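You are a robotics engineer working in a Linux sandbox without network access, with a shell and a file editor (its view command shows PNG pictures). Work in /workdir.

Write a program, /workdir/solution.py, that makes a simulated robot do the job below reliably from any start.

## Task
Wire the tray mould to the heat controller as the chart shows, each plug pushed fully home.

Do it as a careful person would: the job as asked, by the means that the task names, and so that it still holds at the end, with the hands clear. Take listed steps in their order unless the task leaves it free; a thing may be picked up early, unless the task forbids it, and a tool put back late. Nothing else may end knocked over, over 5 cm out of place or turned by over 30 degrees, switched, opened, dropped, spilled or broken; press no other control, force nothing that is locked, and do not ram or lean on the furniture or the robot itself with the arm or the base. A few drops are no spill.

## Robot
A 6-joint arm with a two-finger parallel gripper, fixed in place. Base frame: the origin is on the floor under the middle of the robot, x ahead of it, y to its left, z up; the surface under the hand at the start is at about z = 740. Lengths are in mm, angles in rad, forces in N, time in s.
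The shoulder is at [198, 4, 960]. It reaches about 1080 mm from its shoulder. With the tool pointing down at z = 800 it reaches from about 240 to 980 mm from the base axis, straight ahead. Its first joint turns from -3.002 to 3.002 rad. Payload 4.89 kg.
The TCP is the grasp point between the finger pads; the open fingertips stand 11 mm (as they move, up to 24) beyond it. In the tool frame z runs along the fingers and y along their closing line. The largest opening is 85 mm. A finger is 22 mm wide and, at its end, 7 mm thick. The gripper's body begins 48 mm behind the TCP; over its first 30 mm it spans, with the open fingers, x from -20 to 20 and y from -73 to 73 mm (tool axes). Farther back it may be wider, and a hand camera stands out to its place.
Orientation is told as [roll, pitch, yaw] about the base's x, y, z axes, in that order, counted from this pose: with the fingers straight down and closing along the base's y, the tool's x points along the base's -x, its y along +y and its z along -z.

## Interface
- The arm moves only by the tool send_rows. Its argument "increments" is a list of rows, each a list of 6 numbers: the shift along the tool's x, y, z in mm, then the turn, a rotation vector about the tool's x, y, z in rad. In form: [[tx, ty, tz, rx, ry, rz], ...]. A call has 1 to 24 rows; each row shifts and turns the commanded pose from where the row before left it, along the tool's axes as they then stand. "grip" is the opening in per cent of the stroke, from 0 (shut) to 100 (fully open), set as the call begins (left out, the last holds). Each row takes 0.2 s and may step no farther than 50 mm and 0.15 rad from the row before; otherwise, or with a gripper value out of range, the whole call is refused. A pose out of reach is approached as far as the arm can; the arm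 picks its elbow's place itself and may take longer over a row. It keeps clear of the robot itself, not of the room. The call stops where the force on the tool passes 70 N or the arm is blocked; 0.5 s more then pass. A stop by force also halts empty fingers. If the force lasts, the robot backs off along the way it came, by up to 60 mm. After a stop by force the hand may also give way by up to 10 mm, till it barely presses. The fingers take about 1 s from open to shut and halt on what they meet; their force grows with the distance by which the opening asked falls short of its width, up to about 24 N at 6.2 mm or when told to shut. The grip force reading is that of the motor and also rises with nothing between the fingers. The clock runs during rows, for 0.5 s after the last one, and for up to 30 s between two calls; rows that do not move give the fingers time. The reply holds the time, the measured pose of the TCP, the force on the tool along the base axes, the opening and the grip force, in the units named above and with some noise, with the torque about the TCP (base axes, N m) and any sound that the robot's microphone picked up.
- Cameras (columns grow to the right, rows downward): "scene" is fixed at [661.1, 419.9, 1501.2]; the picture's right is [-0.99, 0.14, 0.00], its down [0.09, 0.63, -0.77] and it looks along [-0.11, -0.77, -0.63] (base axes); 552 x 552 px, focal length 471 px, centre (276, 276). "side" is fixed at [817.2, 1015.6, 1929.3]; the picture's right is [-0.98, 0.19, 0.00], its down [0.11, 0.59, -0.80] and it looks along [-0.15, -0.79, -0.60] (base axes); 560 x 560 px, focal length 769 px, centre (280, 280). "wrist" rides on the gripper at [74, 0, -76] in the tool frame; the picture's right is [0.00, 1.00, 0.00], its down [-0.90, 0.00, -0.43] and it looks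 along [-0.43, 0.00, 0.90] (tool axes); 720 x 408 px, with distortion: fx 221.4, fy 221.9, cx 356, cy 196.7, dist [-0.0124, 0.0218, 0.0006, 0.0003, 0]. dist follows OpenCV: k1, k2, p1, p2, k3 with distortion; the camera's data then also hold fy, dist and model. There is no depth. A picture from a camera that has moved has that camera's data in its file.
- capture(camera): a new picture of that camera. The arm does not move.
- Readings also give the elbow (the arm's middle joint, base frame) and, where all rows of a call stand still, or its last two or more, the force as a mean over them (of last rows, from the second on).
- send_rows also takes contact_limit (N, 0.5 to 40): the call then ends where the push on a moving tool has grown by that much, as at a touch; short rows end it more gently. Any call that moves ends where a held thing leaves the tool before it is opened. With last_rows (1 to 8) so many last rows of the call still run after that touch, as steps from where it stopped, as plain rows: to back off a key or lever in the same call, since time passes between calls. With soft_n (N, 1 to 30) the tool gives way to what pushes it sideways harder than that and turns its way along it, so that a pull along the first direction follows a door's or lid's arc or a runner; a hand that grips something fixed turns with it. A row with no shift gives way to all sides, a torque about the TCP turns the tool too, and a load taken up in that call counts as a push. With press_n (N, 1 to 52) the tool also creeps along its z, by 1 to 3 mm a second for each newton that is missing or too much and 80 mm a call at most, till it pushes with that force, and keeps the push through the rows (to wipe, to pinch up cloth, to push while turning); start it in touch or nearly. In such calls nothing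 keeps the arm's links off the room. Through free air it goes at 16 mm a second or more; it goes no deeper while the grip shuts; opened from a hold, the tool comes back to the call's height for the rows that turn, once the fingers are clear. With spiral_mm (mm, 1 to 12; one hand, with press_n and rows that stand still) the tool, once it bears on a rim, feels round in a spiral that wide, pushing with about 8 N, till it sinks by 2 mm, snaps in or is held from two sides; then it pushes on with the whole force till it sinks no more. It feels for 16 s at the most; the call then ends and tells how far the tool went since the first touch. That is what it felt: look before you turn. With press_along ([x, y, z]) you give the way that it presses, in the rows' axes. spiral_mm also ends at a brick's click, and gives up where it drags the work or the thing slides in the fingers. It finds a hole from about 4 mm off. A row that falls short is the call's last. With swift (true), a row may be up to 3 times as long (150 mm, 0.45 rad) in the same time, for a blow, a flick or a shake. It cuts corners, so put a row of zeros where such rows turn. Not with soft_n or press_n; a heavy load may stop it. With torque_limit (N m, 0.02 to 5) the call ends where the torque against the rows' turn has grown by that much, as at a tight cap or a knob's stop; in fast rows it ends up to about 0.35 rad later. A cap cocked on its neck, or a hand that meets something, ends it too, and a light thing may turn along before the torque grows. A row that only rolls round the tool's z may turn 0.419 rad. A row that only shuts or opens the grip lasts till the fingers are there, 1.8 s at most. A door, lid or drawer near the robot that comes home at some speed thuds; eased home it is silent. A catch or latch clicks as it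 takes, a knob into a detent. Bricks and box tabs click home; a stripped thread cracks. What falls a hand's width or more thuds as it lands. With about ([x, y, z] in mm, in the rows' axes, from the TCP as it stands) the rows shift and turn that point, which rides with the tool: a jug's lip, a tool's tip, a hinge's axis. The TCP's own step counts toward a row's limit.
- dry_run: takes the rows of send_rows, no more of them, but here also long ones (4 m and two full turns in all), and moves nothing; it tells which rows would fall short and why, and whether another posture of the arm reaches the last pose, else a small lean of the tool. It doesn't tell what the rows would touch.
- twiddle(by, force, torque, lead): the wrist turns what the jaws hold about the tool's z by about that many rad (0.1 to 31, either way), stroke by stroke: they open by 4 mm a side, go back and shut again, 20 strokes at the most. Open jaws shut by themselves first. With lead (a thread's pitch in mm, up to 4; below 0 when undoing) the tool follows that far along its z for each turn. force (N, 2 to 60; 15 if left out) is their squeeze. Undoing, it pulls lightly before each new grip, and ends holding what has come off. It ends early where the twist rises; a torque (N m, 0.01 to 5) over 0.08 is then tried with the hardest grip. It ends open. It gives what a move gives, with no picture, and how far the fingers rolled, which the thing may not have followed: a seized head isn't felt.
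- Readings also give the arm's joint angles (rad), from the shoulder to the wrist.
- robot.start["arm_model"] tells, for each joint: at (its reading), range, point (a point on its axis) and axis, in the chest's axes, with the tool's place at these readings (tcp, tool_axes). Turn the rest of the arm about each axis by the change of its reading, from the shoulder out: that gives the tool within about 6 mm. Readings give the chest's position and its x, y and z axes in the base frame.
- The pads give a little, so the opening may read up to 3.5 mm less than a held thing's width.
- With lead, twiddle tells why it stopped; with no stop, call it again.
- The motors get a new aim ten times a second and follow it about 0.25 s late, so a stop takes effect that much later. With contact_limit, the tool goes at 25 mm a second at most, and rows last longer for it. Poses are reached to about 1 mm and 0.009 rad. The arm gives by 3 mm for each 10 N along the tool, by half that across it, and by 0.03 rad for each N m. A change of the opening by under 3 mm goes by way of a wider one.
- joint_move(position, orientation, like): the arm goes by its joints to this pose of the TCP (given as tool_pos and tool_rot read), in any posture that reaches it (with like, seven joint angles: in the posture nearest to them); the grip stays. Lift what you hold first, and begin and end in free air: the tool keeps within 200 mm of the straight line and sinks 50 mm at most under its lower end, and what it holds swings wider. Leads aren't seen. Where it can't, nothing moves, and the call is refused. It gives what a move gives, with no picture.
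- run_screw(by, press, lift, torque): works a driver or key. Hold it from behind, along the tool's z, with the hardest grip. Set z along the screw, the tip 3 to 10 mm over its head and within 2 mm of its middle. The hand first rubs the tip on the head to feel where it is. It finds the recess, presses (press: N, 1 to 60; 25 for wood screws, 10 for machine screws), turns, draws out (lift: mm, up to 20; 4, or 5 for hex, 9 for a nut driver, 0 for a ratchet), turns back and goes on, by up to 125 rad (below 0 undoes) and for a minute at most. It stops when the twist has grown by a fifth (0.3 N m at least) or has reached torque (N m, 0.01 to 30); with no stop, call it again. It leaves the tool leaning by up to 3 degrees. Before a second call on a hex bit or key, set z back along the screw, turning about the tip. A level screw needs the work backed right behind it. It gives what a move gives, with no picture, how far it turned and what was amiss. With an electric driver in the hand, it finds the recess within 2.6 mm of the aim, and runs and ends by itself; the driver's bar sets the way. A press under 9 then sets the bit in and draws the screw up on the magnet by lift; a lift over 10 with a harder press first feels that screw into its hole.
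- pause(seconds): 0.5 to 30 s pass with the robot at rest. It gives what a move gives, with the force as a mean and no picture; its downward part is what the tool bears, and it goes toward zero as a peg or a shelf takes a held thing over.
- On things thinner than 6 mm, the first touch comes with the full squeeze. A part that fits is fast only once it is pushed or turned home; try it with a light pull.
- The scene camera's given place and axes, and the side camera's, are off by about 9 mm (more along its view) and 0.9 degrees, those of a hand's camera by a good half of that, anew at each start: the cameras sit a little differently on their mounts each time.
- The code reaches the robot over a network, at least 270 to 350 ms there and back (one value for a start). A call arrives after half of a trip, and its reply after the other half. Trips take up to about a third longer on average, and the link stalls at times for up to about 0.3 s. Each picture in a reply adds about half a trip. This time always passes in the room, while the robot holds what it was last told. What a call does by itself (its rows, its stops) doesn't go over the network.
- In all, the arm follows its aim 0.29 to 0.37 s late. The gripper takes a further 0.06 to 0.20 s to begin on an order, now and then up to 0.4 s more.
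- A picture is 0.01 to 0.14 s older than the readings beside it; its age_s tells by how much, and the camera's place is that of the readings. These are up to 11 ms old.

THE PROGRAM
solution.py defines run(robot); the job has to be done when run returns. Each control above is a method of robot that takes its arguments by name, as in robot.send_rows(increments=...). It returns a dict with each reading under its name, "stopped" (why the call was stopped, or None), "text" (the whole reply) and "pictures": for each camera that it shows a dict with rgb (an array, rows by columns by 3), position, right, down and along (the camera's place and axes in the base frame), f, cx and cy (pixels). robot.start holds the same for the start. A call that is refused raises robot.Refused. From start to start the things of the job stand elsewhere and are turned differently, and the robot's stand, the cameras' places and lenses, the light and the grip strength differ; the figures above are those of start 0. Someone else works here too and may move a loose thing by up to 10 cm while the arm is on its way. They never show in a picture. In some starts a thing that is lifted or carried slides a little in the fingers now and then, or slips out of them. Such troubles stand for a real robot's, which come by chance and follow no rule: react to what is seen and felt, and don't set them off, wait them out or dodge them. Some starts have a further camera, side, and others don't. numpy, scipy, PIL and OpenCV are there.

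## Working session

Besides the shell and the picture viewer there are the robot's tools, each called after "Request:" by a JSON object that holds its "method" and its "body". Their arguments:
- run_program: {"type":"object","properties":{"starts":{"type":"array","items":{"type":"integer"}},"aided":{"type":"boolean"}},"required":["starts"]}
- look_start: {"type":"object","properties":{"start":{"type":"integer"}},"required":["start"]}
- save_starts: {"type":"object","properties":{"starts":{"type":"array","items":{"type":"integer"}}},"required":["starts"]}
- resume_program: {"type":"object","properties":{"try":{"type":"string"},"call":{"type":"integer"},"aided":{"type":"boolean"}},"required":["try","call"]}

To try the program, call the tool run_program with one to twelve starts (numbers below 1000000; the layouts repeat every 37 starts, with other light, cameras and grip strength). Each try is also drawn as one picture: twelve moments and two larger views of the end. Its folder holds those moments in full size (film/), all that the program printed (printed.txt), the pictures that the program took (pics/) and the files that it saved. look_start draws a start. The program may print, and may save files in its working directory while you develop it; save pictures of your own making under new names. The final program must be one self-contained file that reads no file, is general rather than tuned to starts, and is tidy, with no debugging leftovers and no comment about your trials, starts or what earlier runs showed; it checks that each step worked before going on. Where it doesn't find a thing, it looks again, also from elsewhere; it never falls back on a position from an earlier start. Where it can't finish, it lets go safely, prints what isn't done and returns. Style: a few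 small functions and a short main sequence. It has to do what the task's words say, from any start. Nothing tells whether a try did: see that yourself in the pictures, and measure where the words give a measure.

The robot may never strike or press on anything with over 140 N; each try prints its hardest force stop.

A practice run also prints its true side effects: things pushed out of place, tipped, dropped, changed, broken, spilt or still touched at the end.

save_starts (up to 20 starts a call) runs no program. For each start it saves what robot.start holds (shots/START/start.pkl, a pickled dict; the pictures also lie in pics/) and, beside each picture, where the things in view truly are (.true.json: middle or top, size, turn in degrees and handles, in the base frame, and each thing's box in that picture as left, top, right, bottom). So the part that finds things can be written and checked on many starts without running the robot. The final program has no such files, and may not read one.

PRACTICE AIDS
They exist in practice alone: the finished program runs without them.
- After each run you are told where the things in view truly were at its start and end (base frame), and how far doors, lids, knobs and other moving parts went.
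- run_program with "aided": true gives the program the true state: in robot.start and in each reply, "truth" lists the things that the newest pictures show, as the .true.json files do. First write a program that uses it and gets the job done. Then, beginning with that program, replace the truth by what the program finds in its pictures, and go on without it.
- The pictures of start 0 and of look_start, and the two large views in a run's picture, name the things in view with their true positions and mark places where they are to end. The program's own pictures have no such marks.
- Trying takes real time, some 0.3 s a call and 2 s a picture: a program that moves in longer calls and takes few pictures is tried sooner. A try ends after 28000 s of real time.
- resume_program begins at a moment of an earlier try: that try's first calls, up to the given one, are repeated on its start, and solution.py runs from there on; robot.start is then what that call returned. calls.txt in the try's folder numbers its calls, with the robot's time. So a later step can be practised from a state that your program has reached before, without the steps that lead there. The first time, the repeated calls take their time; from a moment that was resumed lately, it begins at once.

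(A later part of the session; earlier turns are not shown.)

Request:
{"method": "run_program", "body": {"starts": [50,54,56,57,58,60,61,62,63,66,69,70], "aided": true}}

```text
start 50: the program ran to its end; ended at 825 s after 431 calls; force stops 0; side effects: none; picture: runs/015_start50/film.png
truly, at the start (base frame, mm): heater lead middle [426.0, -277.0, 744.0]; heater plug middle [620.0, -82.0, 749.0], turned -45.0 degrees; heater plug middle [232.0, -471.0, 749.0], turned 135.0 degrees; sensor lead middle [492.0, -291.0, 743.0]; sensor plug middle [686.0, -98.0, 746.0], turned -45.0 degrees; sensor plug middle [298.0, -485.0, 746.0], turned 135.0 degrees; heater lead middle [505.0, -336.0, 744.0]; heater plug middle [699.0, -143.0, 749.0], turned -45.0 degrees; heater plug middle [307.0, -527.0, 749.0], turned 133.0 degrees; sensor lead middle [500.0, -449.0, 743.0]; sensor plug middle [660.0, -226.0, 746.0], turned -37.0 degrees; sensor plug middle [344.0, -674.0, 746.0], turned 152.0 degrees; heater lead middle [463.0, -444.0, 745.0]; heater plug middle [682.0, -278.0, 749.0], turned -54.0 degrees; heater plug middle [237.0, -598.0, 749.0], turned 114.0 degrees; sensor lead middle [602.0, -423.0, 743.0]
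truly, at the end (base frame, mm): heater lead middle [529.0, -323.0, 760.0]; heater plug middle [679.0, -374.0, 782.0], turned -135.0 degrees; heater plug middle [589.0, -464.0, 782.0], turned -135.0 degrees; sensor lead middle [477.0, -383.0, 758.0]; sensor plug middle [648.0, -404.0, 782.0], turned -135.0 degrees; sensor plug middle [495.0, -557.0, 782.0], turned -135.0 degrees; heater lead middle [599.0, -293.0, 759.0]; heater plug middle [804.0, -249.0, 782.0], turned -135.0 degrees; heater plug middle [558.0, -495.0, 782.0], turned -135.0 degrees; sensor lead middle [512.0, -406.0, 757.0]; sensor plug middle [710.0, -342.0, 782.0], turned -135.0 degrees; sensor plug middle [433.0, -619.0, 782.0], turned -135.0 degrees; heater lead middle [536.0, -353.0, 758.0]; heater plug middle [741.0, -311.0, 782.0], turned -135.0 degrees; heater plug middle [526.0, -526.0, 782.0], turned -135.0 degrees; sensor lead middle [567.0, -383.0, 757.0]
All six leads are wired as the chart shows.

start 54: the program ran to its end; ended at 769 s after 421 calls; force stops 0; side effects: none; picture: runs/015_start54/film.png
truly, at the start (base frame, mm): heater lead middle [511.0, -345.0, 744.0]; heater plug middle [696.0, -143.0, 749.0], turned -42.0 degrees; heater plug middle [326.0, -548.0, 749.0], turned 138.0 degrees; sensor lead middle [482.0, -527.0, 743.0]; sensor plug middle [626.0, -294.0, 746.0], turned -32.0 degrees; sensor plug middle [337.0, -759.0, 746.0], turned 144.0 degrees; heater lead middle [629.0, -409.0, 746.0]; heater plug middle [857.0, -257.0, 749.0], turned -55.0 degrees; heater plug middle [402.0, -564.0, 749.0], turned 127.0 degrees; sensor lead middle [583.0, -453.0, 743.0]; sensor plug middle [777.0, -259.0, 746.0], turned -43.0 degrees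; sensor plug middle [387.0, -644.0, 746.0], turned 132.0 degrees; heater lead middle [529.0, -509.0, 746.0]; heater plug middle [709.0, -313.0, 751.0], turned -30.0 degrees; heater plug middle [314.0, -674.0, 749.0], turned 133.0 degrees; sensor lead middle [615.0, -550.0, 743.0]
truly, at the end (base frame, mm): heater lead middle [567.0, -427.0, 759.0]; heater plug middle [714.0, -480.0, 782.0], turned -135.0 degrees; heater plug middle [624.0, -570.0, 782.0], turned -135.0 degrees; sensor lead middle [508.0, -494.0, 756.0]; sensor plug middle [683.0, -511.0, 782.0], turned -135.0 degrees; sensor plug middle [530.0, -663.0, 782.0], turned -135.0 degrees; heater lead middle [633.0, -420.0, 759.0]; heater plug middle [839.0, -355.0, 782.0], turned -135.0 degrees; heater plug middle [593.0, -601.0, 782.0], turned -135.0 degrees; sensor lead middle [557.0, -511.0, 761.0]; sensor plug middle [745.0, -448.0, 782.0], turned -135.0 degrees; sensor plug middle [468.0, -726.0, 782.0], turned -135.0 degrees; heater lead middle [572.0, -460.0, 759.0]; heater plug middle [777.0, -418.0, 782.0], turned -135.0 degrees; heater plug middle [562.0, -633.0, 782.0], turned -135.0 degrees; sensor lead middle [604.0, -491.0, 754.0]
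All six leads are wired as the chart shows.

start 56: the program ran to its end; ended at 773 s after 408 calls; force stops 0; side effects: none; picture: runs/015_start56/film.png
truly, at the start (base frame, mm): heater lead middle [399.0, -237.0, 744.0]; heater plug middle [591.0, -41.0, 749.0], turned -44.0 degrees; heater plug middle [208.0, -434.0, 749.0], turned 136.0 degrees; sensor lead middle [456.0, -247.0, 743.0]; sensor plug middle [654.0, -58.0, 746.0], turned -44.0 degrees; sensor plug middle [249.0, -427.0, 746.0], turned 133.0 degrees; heater lead middle [397.0, -341.0, 744.0]; heater plug middle [605.0, -161.0, 749.0], turned -49.0 degrees; heater plug middle [190.0, -521.0, 749.0], turned 132.0 degrees; sensor lead middle [512.0, -311.0, 743.0]; sensor plug middle [706.0, -117.0, 746.0], turned -45.0 degrees; sensor plug middle [315.0, -502.0, 746.0], turned 132.0 degrees; heater lead middle [470.0, -404.0, 744.0]; heater plug middle [675.0, -222.0, 749.0], turned -50.0 degrees; heater plug middle [259.0, -578.0, 749.0], turned 121.0 degrees; sensor lead middle [593.0, -357.0, 743.0]
truly, at the end (base frame, mm): heater lead middle [561.0, -257.0, 766.0]; heater plug middle [768.0, -214.0, 782.0], turned -135.0 degrees; heater plug middle [522.0, -460.0, 782.0], turned -135.0 degrees; sensor lead middle [441.0, -347.0, 759.0]; sensor plug middle [612.0, -369.0, 782.0], turned -135.0 degrees; sensor plug middle [459.0, -522.0, 782.0], turned -135.0 degrees; heater lead middle [508.0, -298.0, 758.0]; heater plug middle [706.0, -276.0, 782.0], turned -135.0 degrees; heater plug middle [491.0, -491.0, 782.0], turned -135.0 degrees; sensor lead middle [467.0, -376.0, 757.0]; sensor plug middle [675.0, -307.0, 782.0], turned -135.0 degrees; sensor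 plug middle [397.0, -584.0, 782.0], turned -135.0 degrees; heater lead middle [499.0, -284.0, 758.0]; heater plug middle [644.0, -338.0, 782.0], turned -135.0 degrees; heater plug middle [553.0, -429.0, 782.0], turned -135.0 degrees; sensor lead middle [531.0, -347.0, 757.0]
All six leads are wired as the chart shows.

start 57: the program ran to its end; ended at 691 s after 383 calls; force stops 0; side effects: none; picture: runs/015_start57/film.png
truly, at the start (base frame, mm): heater lead middle [429.0, -247.0, 744.0]; heater plug middle [620.0, -50.0, 749.0], turned -44.0 degrees; heater plug middle [239.0, -445.0, 749.0], turned 136.0 degrees; sensor lead middle [388.0, -335.0, 743.0]; sensor plug middle [567.0, -127.0, 746.0], turned -40.0 degrees; sensor plug middle [213.0, -545.0, 746.0], turned 137.0 degrees; heater lead middle [472.0, -276.0, 744.0]; heater plug middle [664.0, -79.0, 749.0], turned -46.0 degrees; heater plug middle [271.0, -462.0, 749.0], turned 129.0 degrees; sensor lead middle [510.0, -313.0, 743.0]; sensor plug middle [705.0, -120.0, 746.0], turned -45.0 degrees; sensor plug middle [315.0, -505.0, 746.0], turned 135.0 degrees; heater lead middle [531.0, -349.0, 744.0]; heater plug middle [724.0, -153.0, 749.0], turned -45.0 degrees; heater plug middle [339.0, -544.0, 749.0], turned 135.0 degrees; sensor lead middle [588.0, -355.0, 743.0]
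truly, at the end (base frame, mm): heater lead middle [562.0, -256.0, 764.0]; heater plug middle [768.0, -214.0, 782.0], turned -135.0 degrees; heater plug middle [522.0, -460.0, 782.0], turned -135.0 degrees; sensor lead middle [433.0, -356.0, 759.0]; sensor plug middle [612.0, -369.0, 782.0], turned -135.0 degrees; sensor plug middle [460.0, -522.0, 782.0], turned -135.0 degrees; heater lead middle [507.0, -298.0, 761.0]; heater plug middle [706.0, -276.0, 782.0], turned -135.0 degrees; heater plug middle [491.0, -491.0, 782.0], turned -135.0 degrees; sensor lead middle [470.0, -376.0, 756.0]; sensor plug middle [675.0, -307.0, 782.0], turned -135.0 degrees; sensor plug middle [397.0, -584.0, 782.0], turned -135.0 degrees; heater lead middle [502.0, -285.0, 756.0]; heater plug middle [644.0, -338.0, 782.0], turned -135.0 degrees; heater plug middle [553.0, -429.0, 782.0], turned -135.0 degrees; sensor lead middle [532.0, -348.0, 757.0]
All six leads are wired as the chart shows.

start 58: the program ran to its end; ended at 927 s after 493 calls; force stops 0; side effects: none; picture: runs/015_start58/film.png
truly, at the start (base frame, mm): heater lead middle [466.0, -447.0, 744.0]; heater plug middle [628.0, -226.0, 749.0], turned -38.0 degrees; heater plug middle [310.0, -673.0, 749.0], turned 142.0 degrees; sensor lead middle [564.0, -364.0, 743.0]; sensor plug middle [757.0, -168.0, 746.0], turned -45.0 degrees; sensor plug middle [371.0, -557.0, 747.0], turned 131.0 degrees; heater lead middle [568.0, -434.0, 744.0]; heater plug middle [758.0, -237.0, 749.0], turned -41.0 degrees; heater plug middle [393.0, -642.0, 749.0], turned 151.0 degrees; sensor lead middle [667.0, -379.0, 743.0]; sensor plug middle [864.0, -189.0, 746.0], turned -46.0 degrees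; sensor plug middle [470.0, -567.0, 746.0], turned 128.0 degrees; heater lead middle [572.0, -554.0, 744.0]; heater plug middle [751.0, -346.0, 749.0], turned -41.0 degrees; heater plug middle [393.0, -763.0, 749.0], turned 139.0 degrees; sensor lead middle [738.0, -443.0, 743.0]
truly, at the end (base frame, mm): heater lead middle [599.0, -395.0, 759.0]; heater plug middle [750.0, -445.0, 782.0], turned -135.0 degrees; heater plug middle [659.0, -535.0, 782.0], turned -135.0 degrees; sensor lead middle [546.0, -454.0, 761.0]; sensor plug middle [718.0, -475.0, 782.0], turned -135.0 degrees; sensor plug middle [565.0, -628.0, 782.0], turned -135.0 degrees; heater lead middle [667.0, -365.0, 760.0]; heater plug middle [874.0, -320.0, 782.0], turned -135.0 degrees; heater plug middle [628.0, -566.0, 782.0], turned -135.0 degrees; sensor lead middle [587.0, -482.0, 757.0]; sensor plug middle [781.0, -413.0, 782.0], turned -135.0 degrees; sensor plug middle [503.0, -690.0, 782.0], turned -135.0 degrees; heater lead middle [613.0, -410.0, 758.0]; heater plug middle [812.0, -382.0, 782.0], turned -134.0 degrees; heater plug middle [596.0, -597.0, 782.0], turned -135.0 degrees; sensor lead middle [635.0, -450.0, 767.0]
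All six leads are wired as the chart shows.

start 60: the program ran to its end; ended at 883 s after 484 calls; force stops 0; side effects: none; picture: runs/015_start60/film.png
truly, at the start (base frame, mm): heater lead middle [476.0, -392.0, 744.0]; heater plug middle [669.0, -197.0, 749.0], turned -45.0 degrees; heater plug middle [283.0, -587.0, 749.0], turned 135.0 degrees; sensor lead middle [563.0, -362.0, 743.0]; sensor plug middle [757.0, -168.0, 746.0], turned -45.0 degrees; sensor plug middle [369.0, -556.0, 746.0], turned 135.0 degrees; heater lead middle [555.0, -506.0, 745.0]; heater plug middle [707.0, -277.0, 749.0], turned -36.0 degrees; heater plug middle [397.0, -730.0, 749.0], turned 146.0 degrees; sensor lead middle [618.0, -417.0, 743.0]; sensor plug middle [812.0, -224.0, 746.0], turned -45.0 degrees; sensor plug middle [424.0, -611.0, 746.0], turned 135.0 degrees; heater lead middle [666.0, -452.0, 744.0]; heater plug middle [863.0, -262.0, 749.0], turned -46.0 degrees; heater plug middle [483.0, -656.0, 749.0], turned 144.0 degrees; sensor lead middle [620.0, -550.0, 743.0]
truly, at the end (base frame, mm): heater lead middle [601.0, -392.0, 760.0]; heater plug middle [750.0, -445.0, 782.0], turned -135.0 degrees; heater plug middle [659.0, -535.0, 781.0], turned -135.0 degrees; sensor lead middle [540.0, -489.0, 760.0]; sensor plug middle [718.0, -475.0, 782.0], turned -135.0 degrees; sensor plug middle [565.0, -628.0, 782.0], turned -135.0 degrees; heater lead middle [668.0, -365.0, 761.0]; heater plug middle [874.0, -320.0, 782.0], turned -135.0 degrees; heater plug middle [628.0, -566.0, 782.0], turned -135.0 degrees; sensor lead middle [568.0, -481.0, 763.0]; sensor plug middle [780.0, -413.0, 782.0], turned -135.0 degrees; sensor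 plug middle [503.0, -690.0, 782.0], turned -135.0 degrees; heater lead middle [617.0, -405.0, 756.0]; heater plug middle [812.0, -382.0, 782.0], turned -135.0 degrees; heater plug middle [597.0, -597.0, 782.0], turned -135.0 degrees; sensor lead middle [637.0, -451.0, 764.0]
All six leads are wired as the chart shows.

start 61: the program ran to its end; ended at 832 s after 453 calls; force stops 0; side effects: none; picture: runs/015_start61/film.png
truly, at the start (base frame, mm): heater lead middle [437.0, -367.0, 744.0]; heater plug middle [634.0, -180.0, 749.0], turned -60.0 degrees; heater plug middle [251.0, -569.0, 749.0], turned 135.0 degrees; sensor lead middle [411.0, -453.0, 743.0]; sensor plug middle [605.0, -260.0, 746.0], turned -44.0 degrees; sensor plug middle [226.0, -654.0, 746.0], turned 138.0 degrees; heater lead middle [607.0, -369.0, 745.0]; heater plug middle [827.0, -206.0, 749.0], turned -56.0 degrees; heater plug middle [383.0, -527.0, 749.0], turned 126.0 degrees; sensor lead middle [547.0, -417.0, 743.0]; sensor plug middle [741.0, -223.0, 746.0], turned -45.0 degrees; sensor plug middle [354.0, -611.0, 746.0], turned 135.0 degrees; heater lead middle [546.0, -478.0, 744.0]; heater plug middle [740.0, -284.0, 749.0], turned -47.0 degrees; heater plug middle [353.0, -673.0, 749.0], turned 135.0 degrees; sensor lead middle [614.0, -481.0, 743.0]
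truly, at the end (base frame, mm): heater lead middle [534.0, -389.0, 759.0]; heater plug middle [679.0, -444.0, 782.0], turned -135.0 degrees; heater plug middle [589.0, -535.0, 782.0], turned -135.0 degrees; sensor lead middle [475.0, -455.0, 758.0]; sensor plug middle [648.0, -475.0, 782.0], turned -135.0 degrees; sensor plug middle [495.0, -628.0, 782.0], turned -135.0 degrees; heater lead middle [600.0, -379.0, 761.0]; heater plug middle [804.0, -320.0, 782.0], turned -135.0 degrees; heater plug middle [558.0, -566.0, 782.0], turned -135.0 degrees; sensor lead middle [521.0, -476.0, 758.0]; sensor plug middle [710.0, -413.0, 782.0], turned -135.0 degrees; sensor plug middle [433.0, -690.0, 782.0], turned -135.0 degrees; heater lead middle [536.0, -422.0, 758.0]; heater plug middle [741.0, -382.0, 782.0], turned -135.0 degrees; heater plug middle [526.0, -597.0, 782.0], turned -135.0 degrees; sensor lead middle [569.0, -455.0, 756.0]
All six leads are wired as the chart shows.

start 62: the program ran to its end; ended at 907 s after 485 calls; force stops 0; side effects: none; picture: runs/015_start62/film.png
truly, at the start (base frame, mm): heater lead middle [457.0, -246.0, 744.0]; heater plug middle [659.0, -60.0, 749.0], turned -47.0 degrees; heater plug middle [256.0, -433.0, 749.0], turned 134.0 degrees; sensor lead middle [492.0, -291.0, 743.0]; sensor plug middle [686.0, -98.0, 746.0], turned -45.0 degrees; sensor plug middle [298.0, -485.0, 746.0], turned 135.0 degrees; heater lead middle [458.0, -360.0, 744.0]; heater plug middle [659.0, -173.0, 749.0], turned -47.0 degrees; heater plug middle [258.0, -547.0, 749.0], turned 133.0 degrees; sensor lead middle [542.0, -336.0, 743.0]; sensor plug middle [741.0, -153.0, 746.0], turned -45.0 degrees;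 sensor plug middle [304.0, -428.0, 747.0], turned 82.0 degrees; heater lead middle [505.0, -414.0, 744.0]; heater plug middle [704.0, -225.0, 749.0], turned -47.0 degrees; heater plug middle [304.0, -600.0, 749.0], turned 128.0 degrees; sensor lead middle [582.0, -440.0, 743.0]
truly, at the end (base frame, mm): heater lead middle [597.0, -292.0, 765.0]; heater plug middle [804.0, -249.0, 782.0], turned -135.0 degrees; heater plug middle [558.0, -495.0, 782.0], turned -135.0 degrees; sensor lead middle [482.0, -377.0, 759.0]; sensor plug middle [648.0, -405.0, 782.0], turned -135.0 degrees; sensor plug middle [495.0, -557.0, 782.0], turned -135.0 degrees; heater lead middle [534.0, -319.0, 757.0]; heater plug middle [679.0, -374.0, 782.0], turned -135.0 degrees; heater plug middle [588.0, -464.0, 781.0], turned -135.0 degrees; sensor lead middle [502.0, -408.0, 766.0]; sensor plug middle [710.0, -342.0, 782.0], turned -134.0 degrees; sensor plug middle [432.0, -620.0, 782.0], turned -135.0 degrees; heater lead middle [543.0, -334.0, 758.0]; heater plug middle [741.0, -311.0, 782.0], turned -135.0 degrees; heater plug middle [526.0, -526.0, 782.0], turned -135.0 degrees; sensor lead middle [568.0, -384.0, 756.0]
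All six leads are wired as the chart shows.

start 63: the program ran to its end; ended at 927 s after 476 calls; force stops 0; side effects: none; picture: runs/015_start63/film.png
truly, at the start (base frame, mm): heater lead middle [388.0, -373.0, 744.0]; heater plug middle [571.0, -169.0, 749.0], turned -42.0 degrees; heater plug middle [205.0, -578.0, 749.0], turned 138.0 degrees; sensor lead middle [566.0, -280.0, 744.0]; sensor plug middle [796.0, -133.0, 746.0], turned -57.0 degrees; sensor plug middle [329.0, -417.0, 750.0], turned 117.0 degrees; heater lead middle [466.0, -368.0, 745.0]; heater plug middle [661.0, -176.0, 749.0], turned -49.0 degrees; heater plug middle [272.0, -563.0, 749.0], turned 135.0 degrees; sensor lead middle [500.0, -372.0, 744.0]; sensor plug middle [636.0, -139.0, 747.0], turned -19.0 degrees; sensor plug middle [318.0, -576.0, 746.0], turned 135.0 degrees; heater lead middle [446.0, -503.0, 744.0]; heater plug middle [643.0, -311.0, 749.0], turned -46.0 degrees; heater plug middle [250.0, -694.0, 749.0], turned 134.0 degrees; sensor lead middle [603.0, -393.0, 743.0]
truly, at the end (base frame, mm): heater lead middle [495.0, -357.0, 758.0]; heater plug middle [644.0, -409.0, 781.0], turned -135.0 degrees; heater plug middle [553.0, -500.0, 782.0], turned -135.0 degrees; sensor lead middle [480.0, -439.0, 767.0]; sensor plug middle [675.0, -377.0, 782.0], turned -135.0 degrees; sensor plug middle [397.0, -654.0, 782.0], turned -135.0 degrees; heater lead middle [562.0, -348.0, 760.0]; heater plug middle [768.0, -285.0, 782.0], turned -135.0 degrees; heater plug middle [522.0, -531.0, 782.0], turned -135.0 degrees; sensor lead middle [458.0, -463.0, 763.0]; sensor plug middle [612.0, -440.0, 782.0], turned -135.0 degrees; sensor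 plug middle [458.0, -592.0, 782.0], turned -133.0 degrees; heater lead middle [509.0, -409.0, 760.0]; heater plug middle [706.0, -347.0, 782.0], turned -135.0 degrees; heater plug middle [491.0, -562.0, 782.0], turned -135.0 degrees; sensor lead middle [529.0, -417.0, 761.0]
All six leads are wired as the chart shows.

start 66: the program ran to its end; ended at 718 s after 394 calls; force stops 0; side effects: none; picture: runs/015_start66/film.png
truly, at the start (base frame, mm): heater lead middle [501.0, -215.0, 744.0]; heater plug middle [700.0, -28.0, 749.0], turned -46.0 degrees; heater plug middle [302.0, -404.0, 749.0], turned 134.0 degrees; sensor lead middle [527.0, -256.0, 743.0]; sensor plug middle [721.0, -62.0, 746.0], turned -45.0 degrees; sensor plug middle [334.0, -450.0, 746.0], turned 135.0 degrees; heater lead middle [416.0, -327.0, 745.0]; heater plug middle [583.0, -110.0, 749.0], turned -39.0 degrees; heater plug middle [238.0, -536.0, 749.0], turned 141.0 degrees; sensor lead middle [583.0, -309.0, 743.0]; sensor plug middle [778.0, -116.0, 746.0], turned -45.0 degrees; sensor plug middle [381.0, -494.0, 746.0], turned 131.0 degrees; heater lead middle [510.0, -412.0, 744.0]; heater plug middle [718.0, -234.0, 749.0], turned -49.0 degrees; heater plug middle [302.0, -591.0, 749.0], turned 131.0 degrees; sensor lead middle [638.0, -367.0, 743.0]
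truly, at the end (base frame, mm): heater lead middle [571.0, -280.0, 759.0]; heater plug middle [714.0, -338.0, 782.0], turned -135.0 degrees; heater plug middle [624.0, -429.0, 782.0], turned -135.0 degrees; sensor lead middle [510.0, -349.0, 758.0]; sensor plug middle [683.0, -369.0, 782.0], turned -135.0 degrees; sensor plug middle [530.0, -522.0, 782.0], turned -135.0 degrees; heater lead middle [631.0, -258.0, 763.0]; heater plug middle [839.0, -214.0, 781.0], turned -135.0 degrees; heater plug middle [593.0, -460.0, 782.0], turned -135.0 degrees; sensor lead middle [544.0, -377.0, 756.0]; sensor plug middle [745.0, -307.0, 782.0], turned -135.0 degrees; sensor plug middle [468.0, -584.0, 782.0], turned -135.0 degrees; heater lead middle [579.0, -298.0, 758.0]; heater plug middle [777.0, -276.0, 782.0], turned -135.0 degrees; heater plug middle [562.0, -491.0, 782.0], turned -135.0 degrees; sensor lead middle [603.0, -348.0, 757.0]
All six leads are wired as the chart shows.

start 69: the program ran to its end; ended at 841 s after 451 calls; force stops 0; side effects: none; picture: runs/015_start69/film.png
truly, at the start (base frame, mm): heater lead middle [484.0, -396.0, 745.0]; heater plug middle [636.0, -168.0, 749.0], turned -41.0 degrees; heater plug middle [335.0, -626.0, 749.0], turned 144.0 degrees; sensor lead middle [563.0, -291.0, 743.0]; sensor plug middle [757.0, -98.0, 746.0], turned -45.0 degrees; sensor plug middle [369.0, -485.0, 746.0], turned 135.0 degrees; heater lead middle [575.0, -337.0, 744.0]; heater plug middle [768.0, -142.0, 749.0], turned -45.0 degrees; heater plug middle [380.0, -531.0, 749.0], turned 132.0 degrees; sensor lead middle [618.0, -347.0, 743.0]; sensor plug middle [812.0, -153.0, 746.0], turned -45.0 degrees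; sensor plug middle [424.0, -540.0, 746.0], turned 135.0 degrees; heater lead middle [570.0, -473.0, 744.0]; heater plug middle [759.0, -274.0, 749.0], turned -44.0 degrees; heater plug middle [380.0, -672.0, 749.0], turned 136.0 degrees; sensor lead middle [694.0, -395.0, 743.0]
truly, at the end (base frame, mm): heater lead middle [597.0, -326.0, 759.0]; heater plug middle [750.0, -374.0, 782.0], turned -135.0 degrees; heater plug middle [659.0, -464.0, 782.0], turned -135.0 degrees; sensor lead middle [558.0, -376.0, 758.0]; sensor plug middle [719.0, -404.0, 782.0], turned -135.0 degrees; sensor plug middle [566.0, -557.0, 782.0], turned -135.0 degrees; heater lead middle [614.0, -333.0, 760.0]; heater plug middle [812.0, -311.0, 782.0], turned -135.0 degrees; heater plug middle [597.0, -526.0, 782.0], turned -135.0 degrees; sensor lead middle [571.0, -408.0, 762.0]; sensor plug middle [781.0, -342.0, 782.0], turned -135.0 degrees; sensor plug middle [503.0, -619.0, 782.0], turned -136.0 degrees; heater lead middle [668.0, -301.0, 757.0]; heater plug middle [874.0, -249.0, 782.0], turned -135.0 degrees; heater plug middle [628.0, -495.0, 782.0], turned -135.0 degrees; sensor lead middle [639.0, -383.0, 757.0]
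All six leads are wired as the chart shows.

start 70: the program ran to its end; ended at 799 s after 408 calls; force stops 0; side effects: none; picture: runs/015_start70/film.png
truly, at the start (base frame, mm): heater lead middle [458.0, -213.0, 744.0]; heater plug middle [641.0, -9.0, 749.0], turned -38.0 degrees; heater plug middle [263.0, -405.0, 749.0], turned 134.0 degrees; sensor lead middle [567.0, -130.0, 743.0]; sensor plug middle [750.0, 75.0, 746.0], turned -40.0 degrees; sensor plug middle [384.0, -334.0, 746.0], turned 139.0 degrees; heater lead middle [640.0, -170.0, 744.0]; heater plug middle [849.0, 8.0, 749.0], turned -50.0 degrees; heater plug middle [431.0, -348.0, 749.0], turned 130.0 degrees; sensor lead middle [603.0, -358.0, 743.0]; sensor plug middle [793.0, -163.0, 748.0], turned -48.0 degrees; sensor plug middle [406.0, -548.0, 746.0], turned 136.0 degrees; heater lead middle [526.0, -353.0, 744.0]; heater plug middle [711.0, -151.0, 749.0], turned -42.0 degrees; heater plug middle [341.0, -556.0, 749.0], turned 138.0 degrees; sensor lead middle [683.0, -257.0, 743.0]
truly, at the end (base frame, mm): heater lead middle [566.0, -215.0, 759.0]; heater plug middle [714.0, -268.0, 782.0], turned -135.0 degrees; heater plug middle [624.0, -358.0, 782.0], turned -135.0 degrees; sensor lead middle [508.0, -281.0, 758.0]; sensor plug middle [683.0, -298.0, 782.0], turned -135.0 degrees; sensor plug middle [530.0, -451.0, 782.0], turned -135.0 degrees; heater lead middle [635.0, -186.0, 758.0]; heater plug middle [839.0, -143.0, 782.0], turned -135.0 degrees; heater plug middle [593.0, -389.0, 782.0], turned -135.0 degrees; sensor lead middle [551.0, -299.0, 758.0]; sensor plug middle [745.0, -236.0, 782.0], turned -135.0 degrees; sensor plug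 middle [468.0, -513.0, 782.0], turned -135.0 degrees; heater lead middle [571.0, -245.0, 757.0]; heater plug middle [777.0, -205.0, 782.0], turned -135.0 degrees; heater plug middle [562.0, -420.0, 781.0], turned -135.0 degrees; sensor lead middle [603.0, -277.0, 757.0]
All six leads are wired as the chart shows.
```

```bash
cd /workdir; python summ.py '015_*'
```

```text
015_start50 g36 snaps 12 S3 HA H3 HB S2 mv HC H2 mE SA S1 mE mE mE SB H1 SC
015_start54 g31 snaps 12 S3 HA H3 HB S2 HC H2 mE SA S1 mE SB H1 SC
015_start56 g32 snaps 12 S3 HA H3 mE HB S2 HC H2 SA mE S1 mE SB H1 SC
015_start57 g20 snaps 12 S3 HA H3 HB S2 HC H2 SA mE S1 mE SB H1 SC
015_start58 g38 snaps 13 S3 HA H3 HB S2 mv HC mE mE H2 mE SA mv F278(is in the fingers' way) mE S1 mE SB mv H1 SC
015_start60 g36 snaps 12 S3 HA H3 HB S2 mE mB HC mE mE H2 mv SA S1 mE SB m7.18 way373(-1.58) mv H1 SC
015_start61 g22 snaps 12 S3 HA H3 HB S2 HC H2 SA mE S1 mE SB sp335 F348(ug slid in the fingers) sp373 H1 SC
015_start62 g25 snaps 12 S3 HA H3 HB S2 sp163 HC H2 mE SA S1 mE DROP324 F324(ipped from the fingers) SB H1 SC
015_start63 g23 snaps 12 S3 HA H3 HB S2 mv HC mE H2 SA mv DROP264 F264(ipped from the fingers) mv S1 mE mv F338(ipped from the fingers) SB H1 SC
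015_start66 g23 snaps 12 S3 HA H3 HB S2 mv HC H2 SA mE S1 mE SB H1 SC
015_start69 g44 snaps 12 S3 HA H3 HB S2 mE HC mE H2 SA mE S1 mE mE SB H1 SC
015_start70 g23 snaps 12 S3 HA H3 HB S2 mE mE HC H2 SA mv S1 mE SB H1 SC
```

```bash
cd /workdir && ls && wc -l src/*.py && cat build.sh && cat dev.py
```

```text
base.py
build.sh
cal.pkl
dev.py
e1.py
e2.py
e3.py
e4.py
e5.py
e6.py
e7.py
e8.py
e9.py
ed.py
exp1.py
hooks.py
ins.py
lib.py
mem.py
pair.py
pics
runs
sheet.py
shots
solution.py
src
src_009
src_011
start0
summ.py
t1.py
t10.py
t11.py
t12.py
t13.py
t14.py
t15.py
t16.py
t17.py
t18.py
t19.py
t2.py
t20.py
t21.py
t3.py
t4.py
t5.py
t6.py
t7.py
t8.py
t9.py
v
  168 src/a_core.py
   93 src/b_arm.py
  106 src/c_panels.py
   59 src/d_chart.py
  134 src/e_plugs.py
   95 src/f_bench.py
  129 src/g_leads.py
  108 src/h_grips.py
  154 src/i_handle.py
  143 src/j_job.py
 1189 total
cd /workdir && cat src/*.py dev.py > solution.py && python -c "import solution"


# ---- development wrapper
import pickle, time, traceback
np.set_printoptions(precision=1, suppress=True, linewidth=200)
_S = dict(n=0, t=0, log=[], out=None, truth=None)
def note(*a):
    print('[%d %.0f]' % (_S['n'], _S['t']), *[round(float(x), 2) if isinstance(x, (float, np.floating)) else x for x in a], file=_S['out'], flush=True)
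def _plain(x):
    if isinstance(x, (list, tuple)): return [_plain(y) for y in x]
    if hasattr(x, '__dataclass_fields__'): return {k: _plain(v) for k, v in vars(x).items() if 'view' not in k and k != 'partner'}
    return x
def keep(tag, *a): _S['log'].append((_S['n'], tag, _plain(a)))
def vec(T): return np.r_[T[:3, 3], np.degrees(Rotation.from_matrix(T[:3, :3]).as_rotvec())]
def _true_plugs(): return [(RED if 'heater' in x['name'] else GREEN, x) for x in _S['truth'] or [] if 'plug' in x['name']]
def true_offset(frame):
    T = [(apply(inverse(frame), x['centre']) - [1.3, 0, 0], x.get('tilt')) for k, x in _true_plugs()]
    T = [t for t in T if np.linalg.norm(t[0]) < 25]
    return '%s %s' % min(T, key=lambda t: np.linalg.norm(t[0])) if T else None
def audit(bench, leads):
    keep('state', [[replace(p, socket=p.socket and p.socket.name) for p in L.plugs] for L in leads.values()], [L.costs for L in leads.values()])
    T = _S['truth'] or []
    for i, x in enumerate(T[:-2]):
        if 'lead' in x['name'] and 'plug' in T[i + 1]['name'] and 'plug' in T[i + 2]['name']:
            L = leads[RED if 'heater' in x['name'] else GREEN]
            a, b = (min(L.plugs, key=lambda p: np.linalg.norm(p.frame[:3, 3] - t['centre'])) for t in T[i + 1:i + 3])
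            d = max(np.linalg.norm(p.frame[:3, 3] - t['centre']) for p, t in zip((a, b), T[i + 1:i + 3]))
            if L.other_end(a)[0] is not b or d > 15: note('AUDIT wrong', x['name'], L.other_end(a)[0] is b, d)
class Spy:
    def __init__(self, robot): self._r = robot; self.start = robot.start; self.Refused = robot.Refused
    def __getattr__(self, name):
        def call(**k):
            r = getattr(self._r, name)(**k)
            _S['n'] += 1; _S['t'] = r.get('time_s', _S['t']); _S['truth'] = r.get('truth') or _S['truth']
            _S['log'].append((_S['n'], name, [k, {a: b for a, b in r.items() if a != 'pictures' and (a != 'truth' or name == 'capture')}]))
            if r.get('stopped') or r.get('heard'): note('  !', (r.get('stopped') or '')[:90], r.get('heard') or '')
            return r
        return call
_run = run
def run(robot):
    _S.update(n=0, t=0, log=[], out=open('out.txt', 'w'))
    try: _run(Spy(robot))
    except Exception:
        note(traceback.format_exc()); print('CRASH')
    finally: pickle.dump(_S['log'], open('log.pkl', 'wb'))
```

```bash
cd /workdir && cat src/a_core.py src/b_arm.py src/c_panels.py
```

```text
"""Wires the tray mould to the heat controller as the chart on the bench shows."""
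import itertools
from dataclasses import dataclass, replace
from functools import cached_property

import cv2
import numpy as np
from scipy import ndimage
from scipy.optimize import least_squares
from scipy.spatial.transform import Rotation

RED, GREEN = 1, -1                     # heater and sensor; the sign of their tint
UP = np.array([0.0, 0.0, 1.0])
FINGERS_DOWN = np.diag([-1.0, 1.0, -1.0])
BENCH_Z = 740.0                        # a first guess; the cameras refine it

# A socket panel. Its frame: x into the panel, y to the left, z up, origin amid the sockets.
SOCKET_Y = 44.0 * (2.5 - np.arange(6))
SOCKET_HEIGHT, LABEL_Z, LABEL_SIZE = 42.0, 26.0, (40.5, 19.0)
MOULD_NAMES, MOULD_KINDS = "H1 S1 H2 S2 H3 S3".split(), (RED, GREEN) * 3
CONTROLLER_NAMES, CONTROLLER_KINDS = "HA HB HC SA SB SC".split(), (RED,) * 3 + (GREEN,) * 3
# Bearing, elevation, tilt and roll of the camera in degrees, and its distance from a panel.
PANEL_LOOKS = ((0, 35, 10, 0, 175), (0, 35, 35, 0, 185), (35, 35, 30, 15, 185), (30, 55, 55, -25, 185),
               (0, 55, 55, 0, 175), (-30, 55, 55, 25, 185), (-35, 35, 30, -15, 185), (0, 30, 20, 0, 250))
# Place and lean of the hand over the bench.
SURVEY_LOOKS = (([-150, 0, 280], 0.05), ([-150, -220, 240], 0.05), ([-150, 220, 240], 0.05),
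                ([-60, 0, 330], 0.0), ([-220, 0, 300], 0.3))

# A plug. Its frame: x along the pins, z up, origin amid the body.
PLUG_HALF = {RED: np.array([16.6, 9.0, 9.0]), GREEN: np.array([17.0, 12.5, 6.5])}
PLUG_LENGTH, PLUG_ROUNDING, PIN_TIP, BOOT_END, BOOT_WIDTH = 34.0, 3.0, 30.0, -27.0, 8.3
# How far a fit may shift and turn a plug, by what keeps it in place.
LYING, FREE = (5, 5, 0.1, 0.01, 0.01, 0.2), (5, 5, 3, 0.15, 0.08, 0.2)
HELD, SEATED = (3, 0.5, 2, 0.01, 0.08, 0.01), (5, 1, 0.1, 0.01, 0.01, 0.01)
LEAD_LENGTH, LEAD_RADIUS = 496.0, 2.2
PAIRINGS = np.array([p for p in itertools.permutations(range(6)) if all(p[p[i]] == i != p[i] for i in range(6))])

FINGER_PLAY = 7.0                      # by how much the fingers open wider than what they take
SEATING_FORCE = 26.0


class Failed(Exception):
    """A step did not work."""


# ---------------------------------------------------------------- geometry

def pose(position=(0, 0, 0), rotation=np.eye(3)):
    matrix = np.eye(4)
    matrix[:3, :3], matrix[:3, 3] = rotation, position
    return matrix


def turn(yaw=0.0, pitch=0.0, roll=0.0):
    return Rotation.from_euler("xyz", [roll, pitch, yaw]).as_matrix()


def nudge(vector):
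    """The pose made of a shift and a rotation vector."""
    return pose(vector[:3], cv2.Rodrigues(np.asarray(vector[3:6], float))[0])


def apply(matrix, points):
    return np.asarray(points, float) @ matrix[:3, :3].T + matrix[:3, 3]


def inverse(matrix):
    return np.linalg.inv(matrix)


def heading(matrix):
    return np.arctan2(matrix[1, 0], matrix[0, 0])


def wrap(angle):
    return (angle + np.pi) % (2 * np.pi) - np.pi


def hand(position, yaw=0.0, lean=0.0, roll=0.0):
    """A tool pose with the camera behind the fingers, which lean forward by lean."""
    return pose(position, turn(yaw, -lean, roll) @ FINGERS_DOWN)


def raised(matrix, height):
    return pose(height * UP) @ matrix


def distance(a, b):
    return np.linalg.norm(a[:3, 3] - b[:3, 3])


def grid(*axes):
    """Points (..., 3) from one value or range for each of x, y and z."""
    return np.squeeze(np.stack(np.meshgrid(*axes, indexing="ij"), -1)).astype(float)


# ---------------------------------------------------------------- pictures

class View:
    """A picture with the place of its camera."""

    def __init__(self, picture, correction=np.eye(4)):
        self.rgb = np.array(picture["rgb"], np.float32)
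        self.light = self.rgb.sum(-1)
        bright = self.rgb[self.light >= np.median(self.light)] + 1
        self.rgb /= np.median(bright / bright.mean(1, keepdims=True), 0)
        self.exposure = float(np.median(bright))
        # Above zero for red, below zero for green, near zero for grey, brown and brass.
        self.chroma = self.rgb @ np.float32([1, -1.5, 0.5])
        axes = np.array([picture["right"], picture["down"], picture["along"]], float).T
        self.given = pose(picture["position"], Rotation.from_matrix(axes).as_matrix())
        self.pose = self.given @ correction
        self.focal = np.array([picture["f"], picture.get("fy", picture["f"])], float)
        self.centre = np.array([picture["cx"], picture["cy"]], float) - 0.5
        self.distortion = np.asarray(picture.get("dist", np.zeros(5)), float)

    @cached_property
    def tint(self):
        return self.chroma / (self.light + 0.5 * self.exposure)

    @cached_property
    def layers(self):
        """For each pixel: how surely it is red, how surely it is green, and its light."""
        return np.dstack([self.colour(RED), self.colour(GREEN), self.light])

    def project(self, points, camera=None):
        local = apply(inverse(self.pose if camera is None else camera), points)
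        x, y = np.moveaxis(np.clip(local[..., :2] / np.maximum(local[..., 2:], 1e-3), -4, 4), -1, 0)
        k1, k2, p1, p2, k3 = self.distortion
        r2 = x * x + y * y
        radial = 1 + r2 * (k1 + r2 * (k2 + r2 * k3))
        bent = (x * radial + 2 * p1 * x * y + p2 * (r2 + 2 * x * x),
                y * radial + 2 * p2 * x * y + p1 * (r2 + 2 * y * y))
        return np.stack(bent, -1) * self.focal + self.centre

    def sample(self, image, points):
        """What an image of this view shows at an array of points; zero outside it."""
        pixels = self.project(points).astype(np.float32)
        return cv2.remap(image, pixels.reshape(len(pixels), -1, 2), None,
                         cv2.INTER_LINEAR).reshape(pixels.shape[:-1] + image.shape[2:])

    def probe(self, kind, points):
        """At the points: how surely they have that kind's colour, how surely the other's, and their light."""
        red, green, light = np.moveaxis(self.sample(self.layers, points), -1, 0)
        return (red, green, light) if kind == RED else (green, red, light)

    def colour(self, kind):
        """From 0 to 1, how surely each pixel has the colour of that kind of lead."""
        return np.clip((kind * self.tint - 0.04) / 0.08, 0, 1)


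def peak(scores):
    """The best score and its place from the middle of the array, finer than a cell."""
    at = np.array(np.unravel_index(np.argmax(scores), scores.shape))
    place = at - (np.array(scores.shape) - 1) / 2
    if (at == 0).any() or (at == np.array(scores.shape) - 1).any():
        return 0.0, place
    for axis, step in enumerate(np.eye(2, dtype=int)):
        low, mid, high = scores[tuple(at - step)], scores[tuple(at)], scores[tuple(at + step)]
        place[axis] += 0.5 * (low - high) / min(low - 2 * mid + high, -1e-9)
    return float(scores[tuple(at)]), place


def match(image, template):
    return peak(cv2.matchTemplate(image.astype(np.float32), template.astype(np.float32),
                                  cv2.TM_CCOEFF_NORMED))


# ---------------------------------------------------------------- the arm

class Arm:
    """Moves the tool between poses given in the base frame."""

    def __init__(self, robot):
        self.robot, self.reading = robot, robot.start
        self.model = robot.start["arm_model"]
        self.chest = pose(robot.start["chest position"], np.array(robot.start["chest axes"]).T)
        self.aim, self.sounds = self.pose, ""
        self.correction = np.eye(4)    # from the hand camera's given place to its true one

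    @property
    def pose(self):
        roll, pitch, yaw = self.reading["tool_rot"]
        return pose(self.reading["tool_pos"], turn(yaw, pitch, roll) @ FINGERS_DOWN)

    @property
    def force(self):
        return np.array(self.reading.get("mean force", self.reading["force"]))

    def send(self, rows, opening=None, **options):
        if opening is not None:
            options["grip"] = float(np.clip(opening / 0.85, 0, 100))
        try:
            self.reading = self.robot.send_rows(increments=np.array(rows, float).tolist(), **options)
        except self.robot.Refused as refusal:
            raise Failed(f"a move was refused ({refusal})") from refusal
        self.sounds += str(self.reading.get("heard", ""))
        for row in rows:
            self.aim = self.aim @ nudge(row)
        if self.reading["stopped"] or "press_n" in options or "soft_n" in options:
            self.aim = self.pose
        return not self.reading["stopped"]

    def move(self, *targets, step=45.0, rest=0, **options):
        """Goes through the poses on straight lines; false if the move was stopped."""
        rows, here = [], self.aim
        for target in targets:
            shift = target[:3, 3] - here[:3, 3]
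            twist = Rotation.from_matrix(here[:3, :3].T @ target[:3, :3]).as_rotvec()
            count = int(max(np.linalg.norm(shift) / step, np.linalg.norm(twist) / 0.13)) + 1
            for _ in range(count):
                rows.append(np.r_[here[:3, :3].T @ shift, twist] / count)
                here = here @ nudge(rows[-1])
        rows += [np.zeros(6)] * rest
        return all(self.send(rows[i:i + 24], **options) for i in range(0, len(rows), 24))

    def settle(self, target):
        """Trims the aim until the fingertips are where the target puts them."""
        for _ in range(4):
            error = apply(target, [0, 0, 20]) - apply(self.pose, [0, 0, 20])
            if np.linalg.norm(error) < 0.6:
                break
            self.move(pose(0.75 * error) @ self.aim, rest=1)

    def look(self, camera="wrist"):
        picture = self.robot.capture(camera=camera)["pictures"][camera]
        return View(picture, self.correction if camera == "wrist" else np.eye(4))

    def look_from(self, *targets, **options):
        self.move(*targets, rest=2, **options)
        return self.look()

    def reaches(self, target):
        """Whether the arm gets there without winding up its wrist or stretching its elbow."""
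        if Rotation.from_matrix(self.aim[:3, :3].T @ target[:3, :3]).magnitude() > 2.3:
            return False
        angles = self.joints_for(target)
        return angles is not None and angles[3] > 0.3

    def joints_for(self, target):
        """Joint angles for a tool pose in the present posture, or None if it is out of reach."""
        model, goal = self.model, inverse(self.chest) @ target
        low, high = np.array(model["range"]).T
        angles = np.array(self.reading["joint angles"], float)
        for _ in range(60):
            chain, joints = np.eye(4), []
            for point, axis, change in zip(model["point"], model["axis"], angles - model["at"]):
                joints.append((apply(chain, point), chain[:3, :3] @ axis))
                chain = chain @ nudge(np.r_[point, np.multiply(axis, change)]) @ pose(np.negative(point))
            tool = chain @ pose(model["tcp"], np.array(model["tool_axes"]).T)
            error = np.r_[(goal[:3, 3] - tool[:3, 3]) / 400,
                          Rotation.from_matrix(goal[:3, :3] @ tool[:3, :3].T).as_rotvec()]
            if np.linalg.norm(error) < 2e-3:
                return angles
            jacobian = np.array([np.r_[np.cross(axis, tool[:3, 3] - point) / 400, axis]
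                                 for point, axis in joints])
            change = np.linalg.solve(jacobian @ jacobian.T + 1e-3 * np.eye(len(angles)), jacobian @ error)
            angles = np.clip(angles + change * min(1, 0.35 / np.abs(change).max()), low, high)
        return None


# ---------------------------------------------------------------- the socket panels

def spot_panels(view, centre=(0.0, 0.0), span=1150, cell=6.0):
    """Rough frames of both panels from their rows of red and green labels, and a score."""
    steps = np.arange(-span, span, cell)
    flat = grid(steps, steps, LABEL_Z)
    best = (0.0, None)
    for yaw in np.radians(np.arange(-180, 180, 3)):
        frame = pose([*centre, BENCH_Z + SOCKET_HEIGHT], turn(yaw))
        beyond = max(apply(inverse(frame), view.pose[:3, 3])[0], inverse(frame)[0, 3] + 350)
        points = flat[steps > beyond]
        if len(points) < 2:
            continue
        strip = cv2.blur(view.sample(view.tint, apply(frame, points)), (int(30 / cell) | 1, 1))
        maps = []
        for kinds in (MOULD_KINDS, CONTROLLER_KINDS):
            labels = [np.clip(kind * np.roll(strip, -int(np.floor(y / cell)), 1), -0.1, 0.12)
                      for kind, y in zip(kinds, SOCKET_Y)]
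            maps.append(np.min(labels, 0) + np.mean(labels, 0))
        near = (int(60 / cell) | 1, int(120 / cell) | 1)
        beside = np.roll(ndimage.maximum_filter(maps[1], near), int(310 / cell), 1)
        both = np.minimum(maps[0], beside) + 0.25 * (maps[0] + beside)
        at = np.unravel_index(np.argmax(both), both.shape)
        if both[at] > best[0]:
            close = np.abs(points - points[at] - [0, -310, 0]).max(-1) < 70
            other = np.unravel_index(np.argmax(np.where(close, maps[1], -1)), both.shape)
            best = (both[at], [frame @ pose(points[i] * [1, 1, 0] - [0, cell / 2, 0]) for i in (at, other)])
    return best


def face_points(y, z, half_width, half_height, cell):
    """A patch of a panel's face as it is seen from the front."""
    across, down = (cell * np.arange(-round(h / cell), round(h / cell) + 1) for h in (half_width, half_height))
    return grid(0, y - across, z - down).transpose(1, 0, 2)


def label_pattern(points, kinds):
    rows = np.abs(points[..., 2] - LABEL_Z) < LABEL_SIZE[1] / 2
    return sum(kind * (np.abs(points[..., 1] - y) < LABEL_SIZE[0] / 2) for kind, y in zip(kinds, SOCKET_Y)) * rows


def ring_pattern(points, kind):
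    radius, holes = (5.5, [0.0]) if kind == RED else (3.3, [-5.6, 5.6])
    return sum(np.exp(-((np.hypot(points[..., 1] - y, points[..., 2]) - radius) / 1.0) ** 2) for y in holes)


def find_labels(view, frame, kinds, reach):
    """The labels in a view, as pairs of a point on the panel and its pixel."""
    strip = view.sample(view.chroma, apply(frame, face_points(0, LABEL_Z, 136 + reach, 14 + reach, 1)))
    score, (down, right) = match(strip, label_pattern(face_points(0, LABEL_Z, 136, 14, 1), kinds))
    found = []
    for y in (SOCKET_Y[1:] + SOCKET_Y[:-1]) / 2 if score > 0.4 else []:
        patch = view.sample(view.chroma, apply(frame, face_points(y - right, LABEL_Z - down, 46 + 14, 14 + 10, 1)))
        score, (dz, dy) = match(patch, label_pattern(face_points(y, LABEL_Z, 46, 14, 1), kinds))
        if score > 0.55:
            found.append(([0, y, LABEL_Z], view.project(apply(frame, [0, y - right - dy, LABEL_Z - down - dz]))))
    return found


def find_rings(view, frame, kinds, reach, cell=0.25):
    """The rims of the sockets in a view, as pairs of a point on the panel and its pixel."""
    found = []
    for y, kind in zip(SOCKET_Y, kinds):
        ends = view.project(apply(frame, [[0, y, 0], [0, y + 1, 0], [0, y, 1]]))
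        if np.linalg.svd(ends[1:] - ends[0])[1].min() < 0.6:
            continue
        patch = view.sample(view.rgb, apply(frame, face_points(y, 0, 11 + reach, 8 + reach, cell))).max(-1)
        ridges = cv2.morphologyEx(patch, cv2.MORPH_TOPHAT, cv2.getStructuringElement(cv2.MORPH_ELLIPSE, (17, 17)))
        score, (dz, dy) = match(ridges, ring_pattern(face_points(0, 0, 11, 8, cell), kind))
        if score > 0.6:
            found.append(([0, y, 0], view.project(apply(frame, [0, y - dy * cell, -dz * cell]))))
    return found


def adjust(views, frames, finder, reach, noise, mount_play=1.0):
    """Fits both panels and the camera's mount to what the views show.

    Returns the frames, the mount's correction and the number of good sightings on each panel."""
    sightings = []
    for view, (index, kinds) in itertools.product(views, enumerate((MOULD_KINDS, CONTROLLER_KINDS))):
        found = finder(view, frames[index], kinds, reach)
        if found:
            sightings.append((view, index, *map(np.array, zip(*found))))

    def unpack(x):
        return [pose([*x[i:i + 2], x[12]], turn(x[i + 2])) for i in (6, 9)], nudge(x[:6])

    def misses(x):
        panels, correction = unpack(x)
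        return [view.project(apply(panels[index], points), view.given @ correction) - pixels
                for view, index, points, pixels in sightings]

    guess = np.r_[np.zeros(6), frames[0][:2, 3], heading(frames[0]), frames[1][:2, 3], heading(frames[1]),
                  BENCH_Z + SOCKET_HEIGHT]
    spread = np.r_[np.array([6, 6, 12, 0.015, 0.015, 0.015]) * mount_play, [100, 100, 0.2] * 2, 10 * mount_play]
    fit = least_squares(lambda x: np.concatenate([*(m.ravel() / noise for m in misses(x)), (x - guess) / spread]),
                        guess, x_scale=spread, loss="soft_l1").x
    good = [0, 0]
    for (_, index, _, _), miss in zip(sightings, misses(fit)):
        good[index] += int((np.linalg.norm(miss, axis=1) < 3 * noise).sum())
    for view in views:
        view.pose = view.given @ nudge(fit[:6])
    adjust.dbg = sightings, misses(fit), fit #DBG
    return *unpack(fit), good
```

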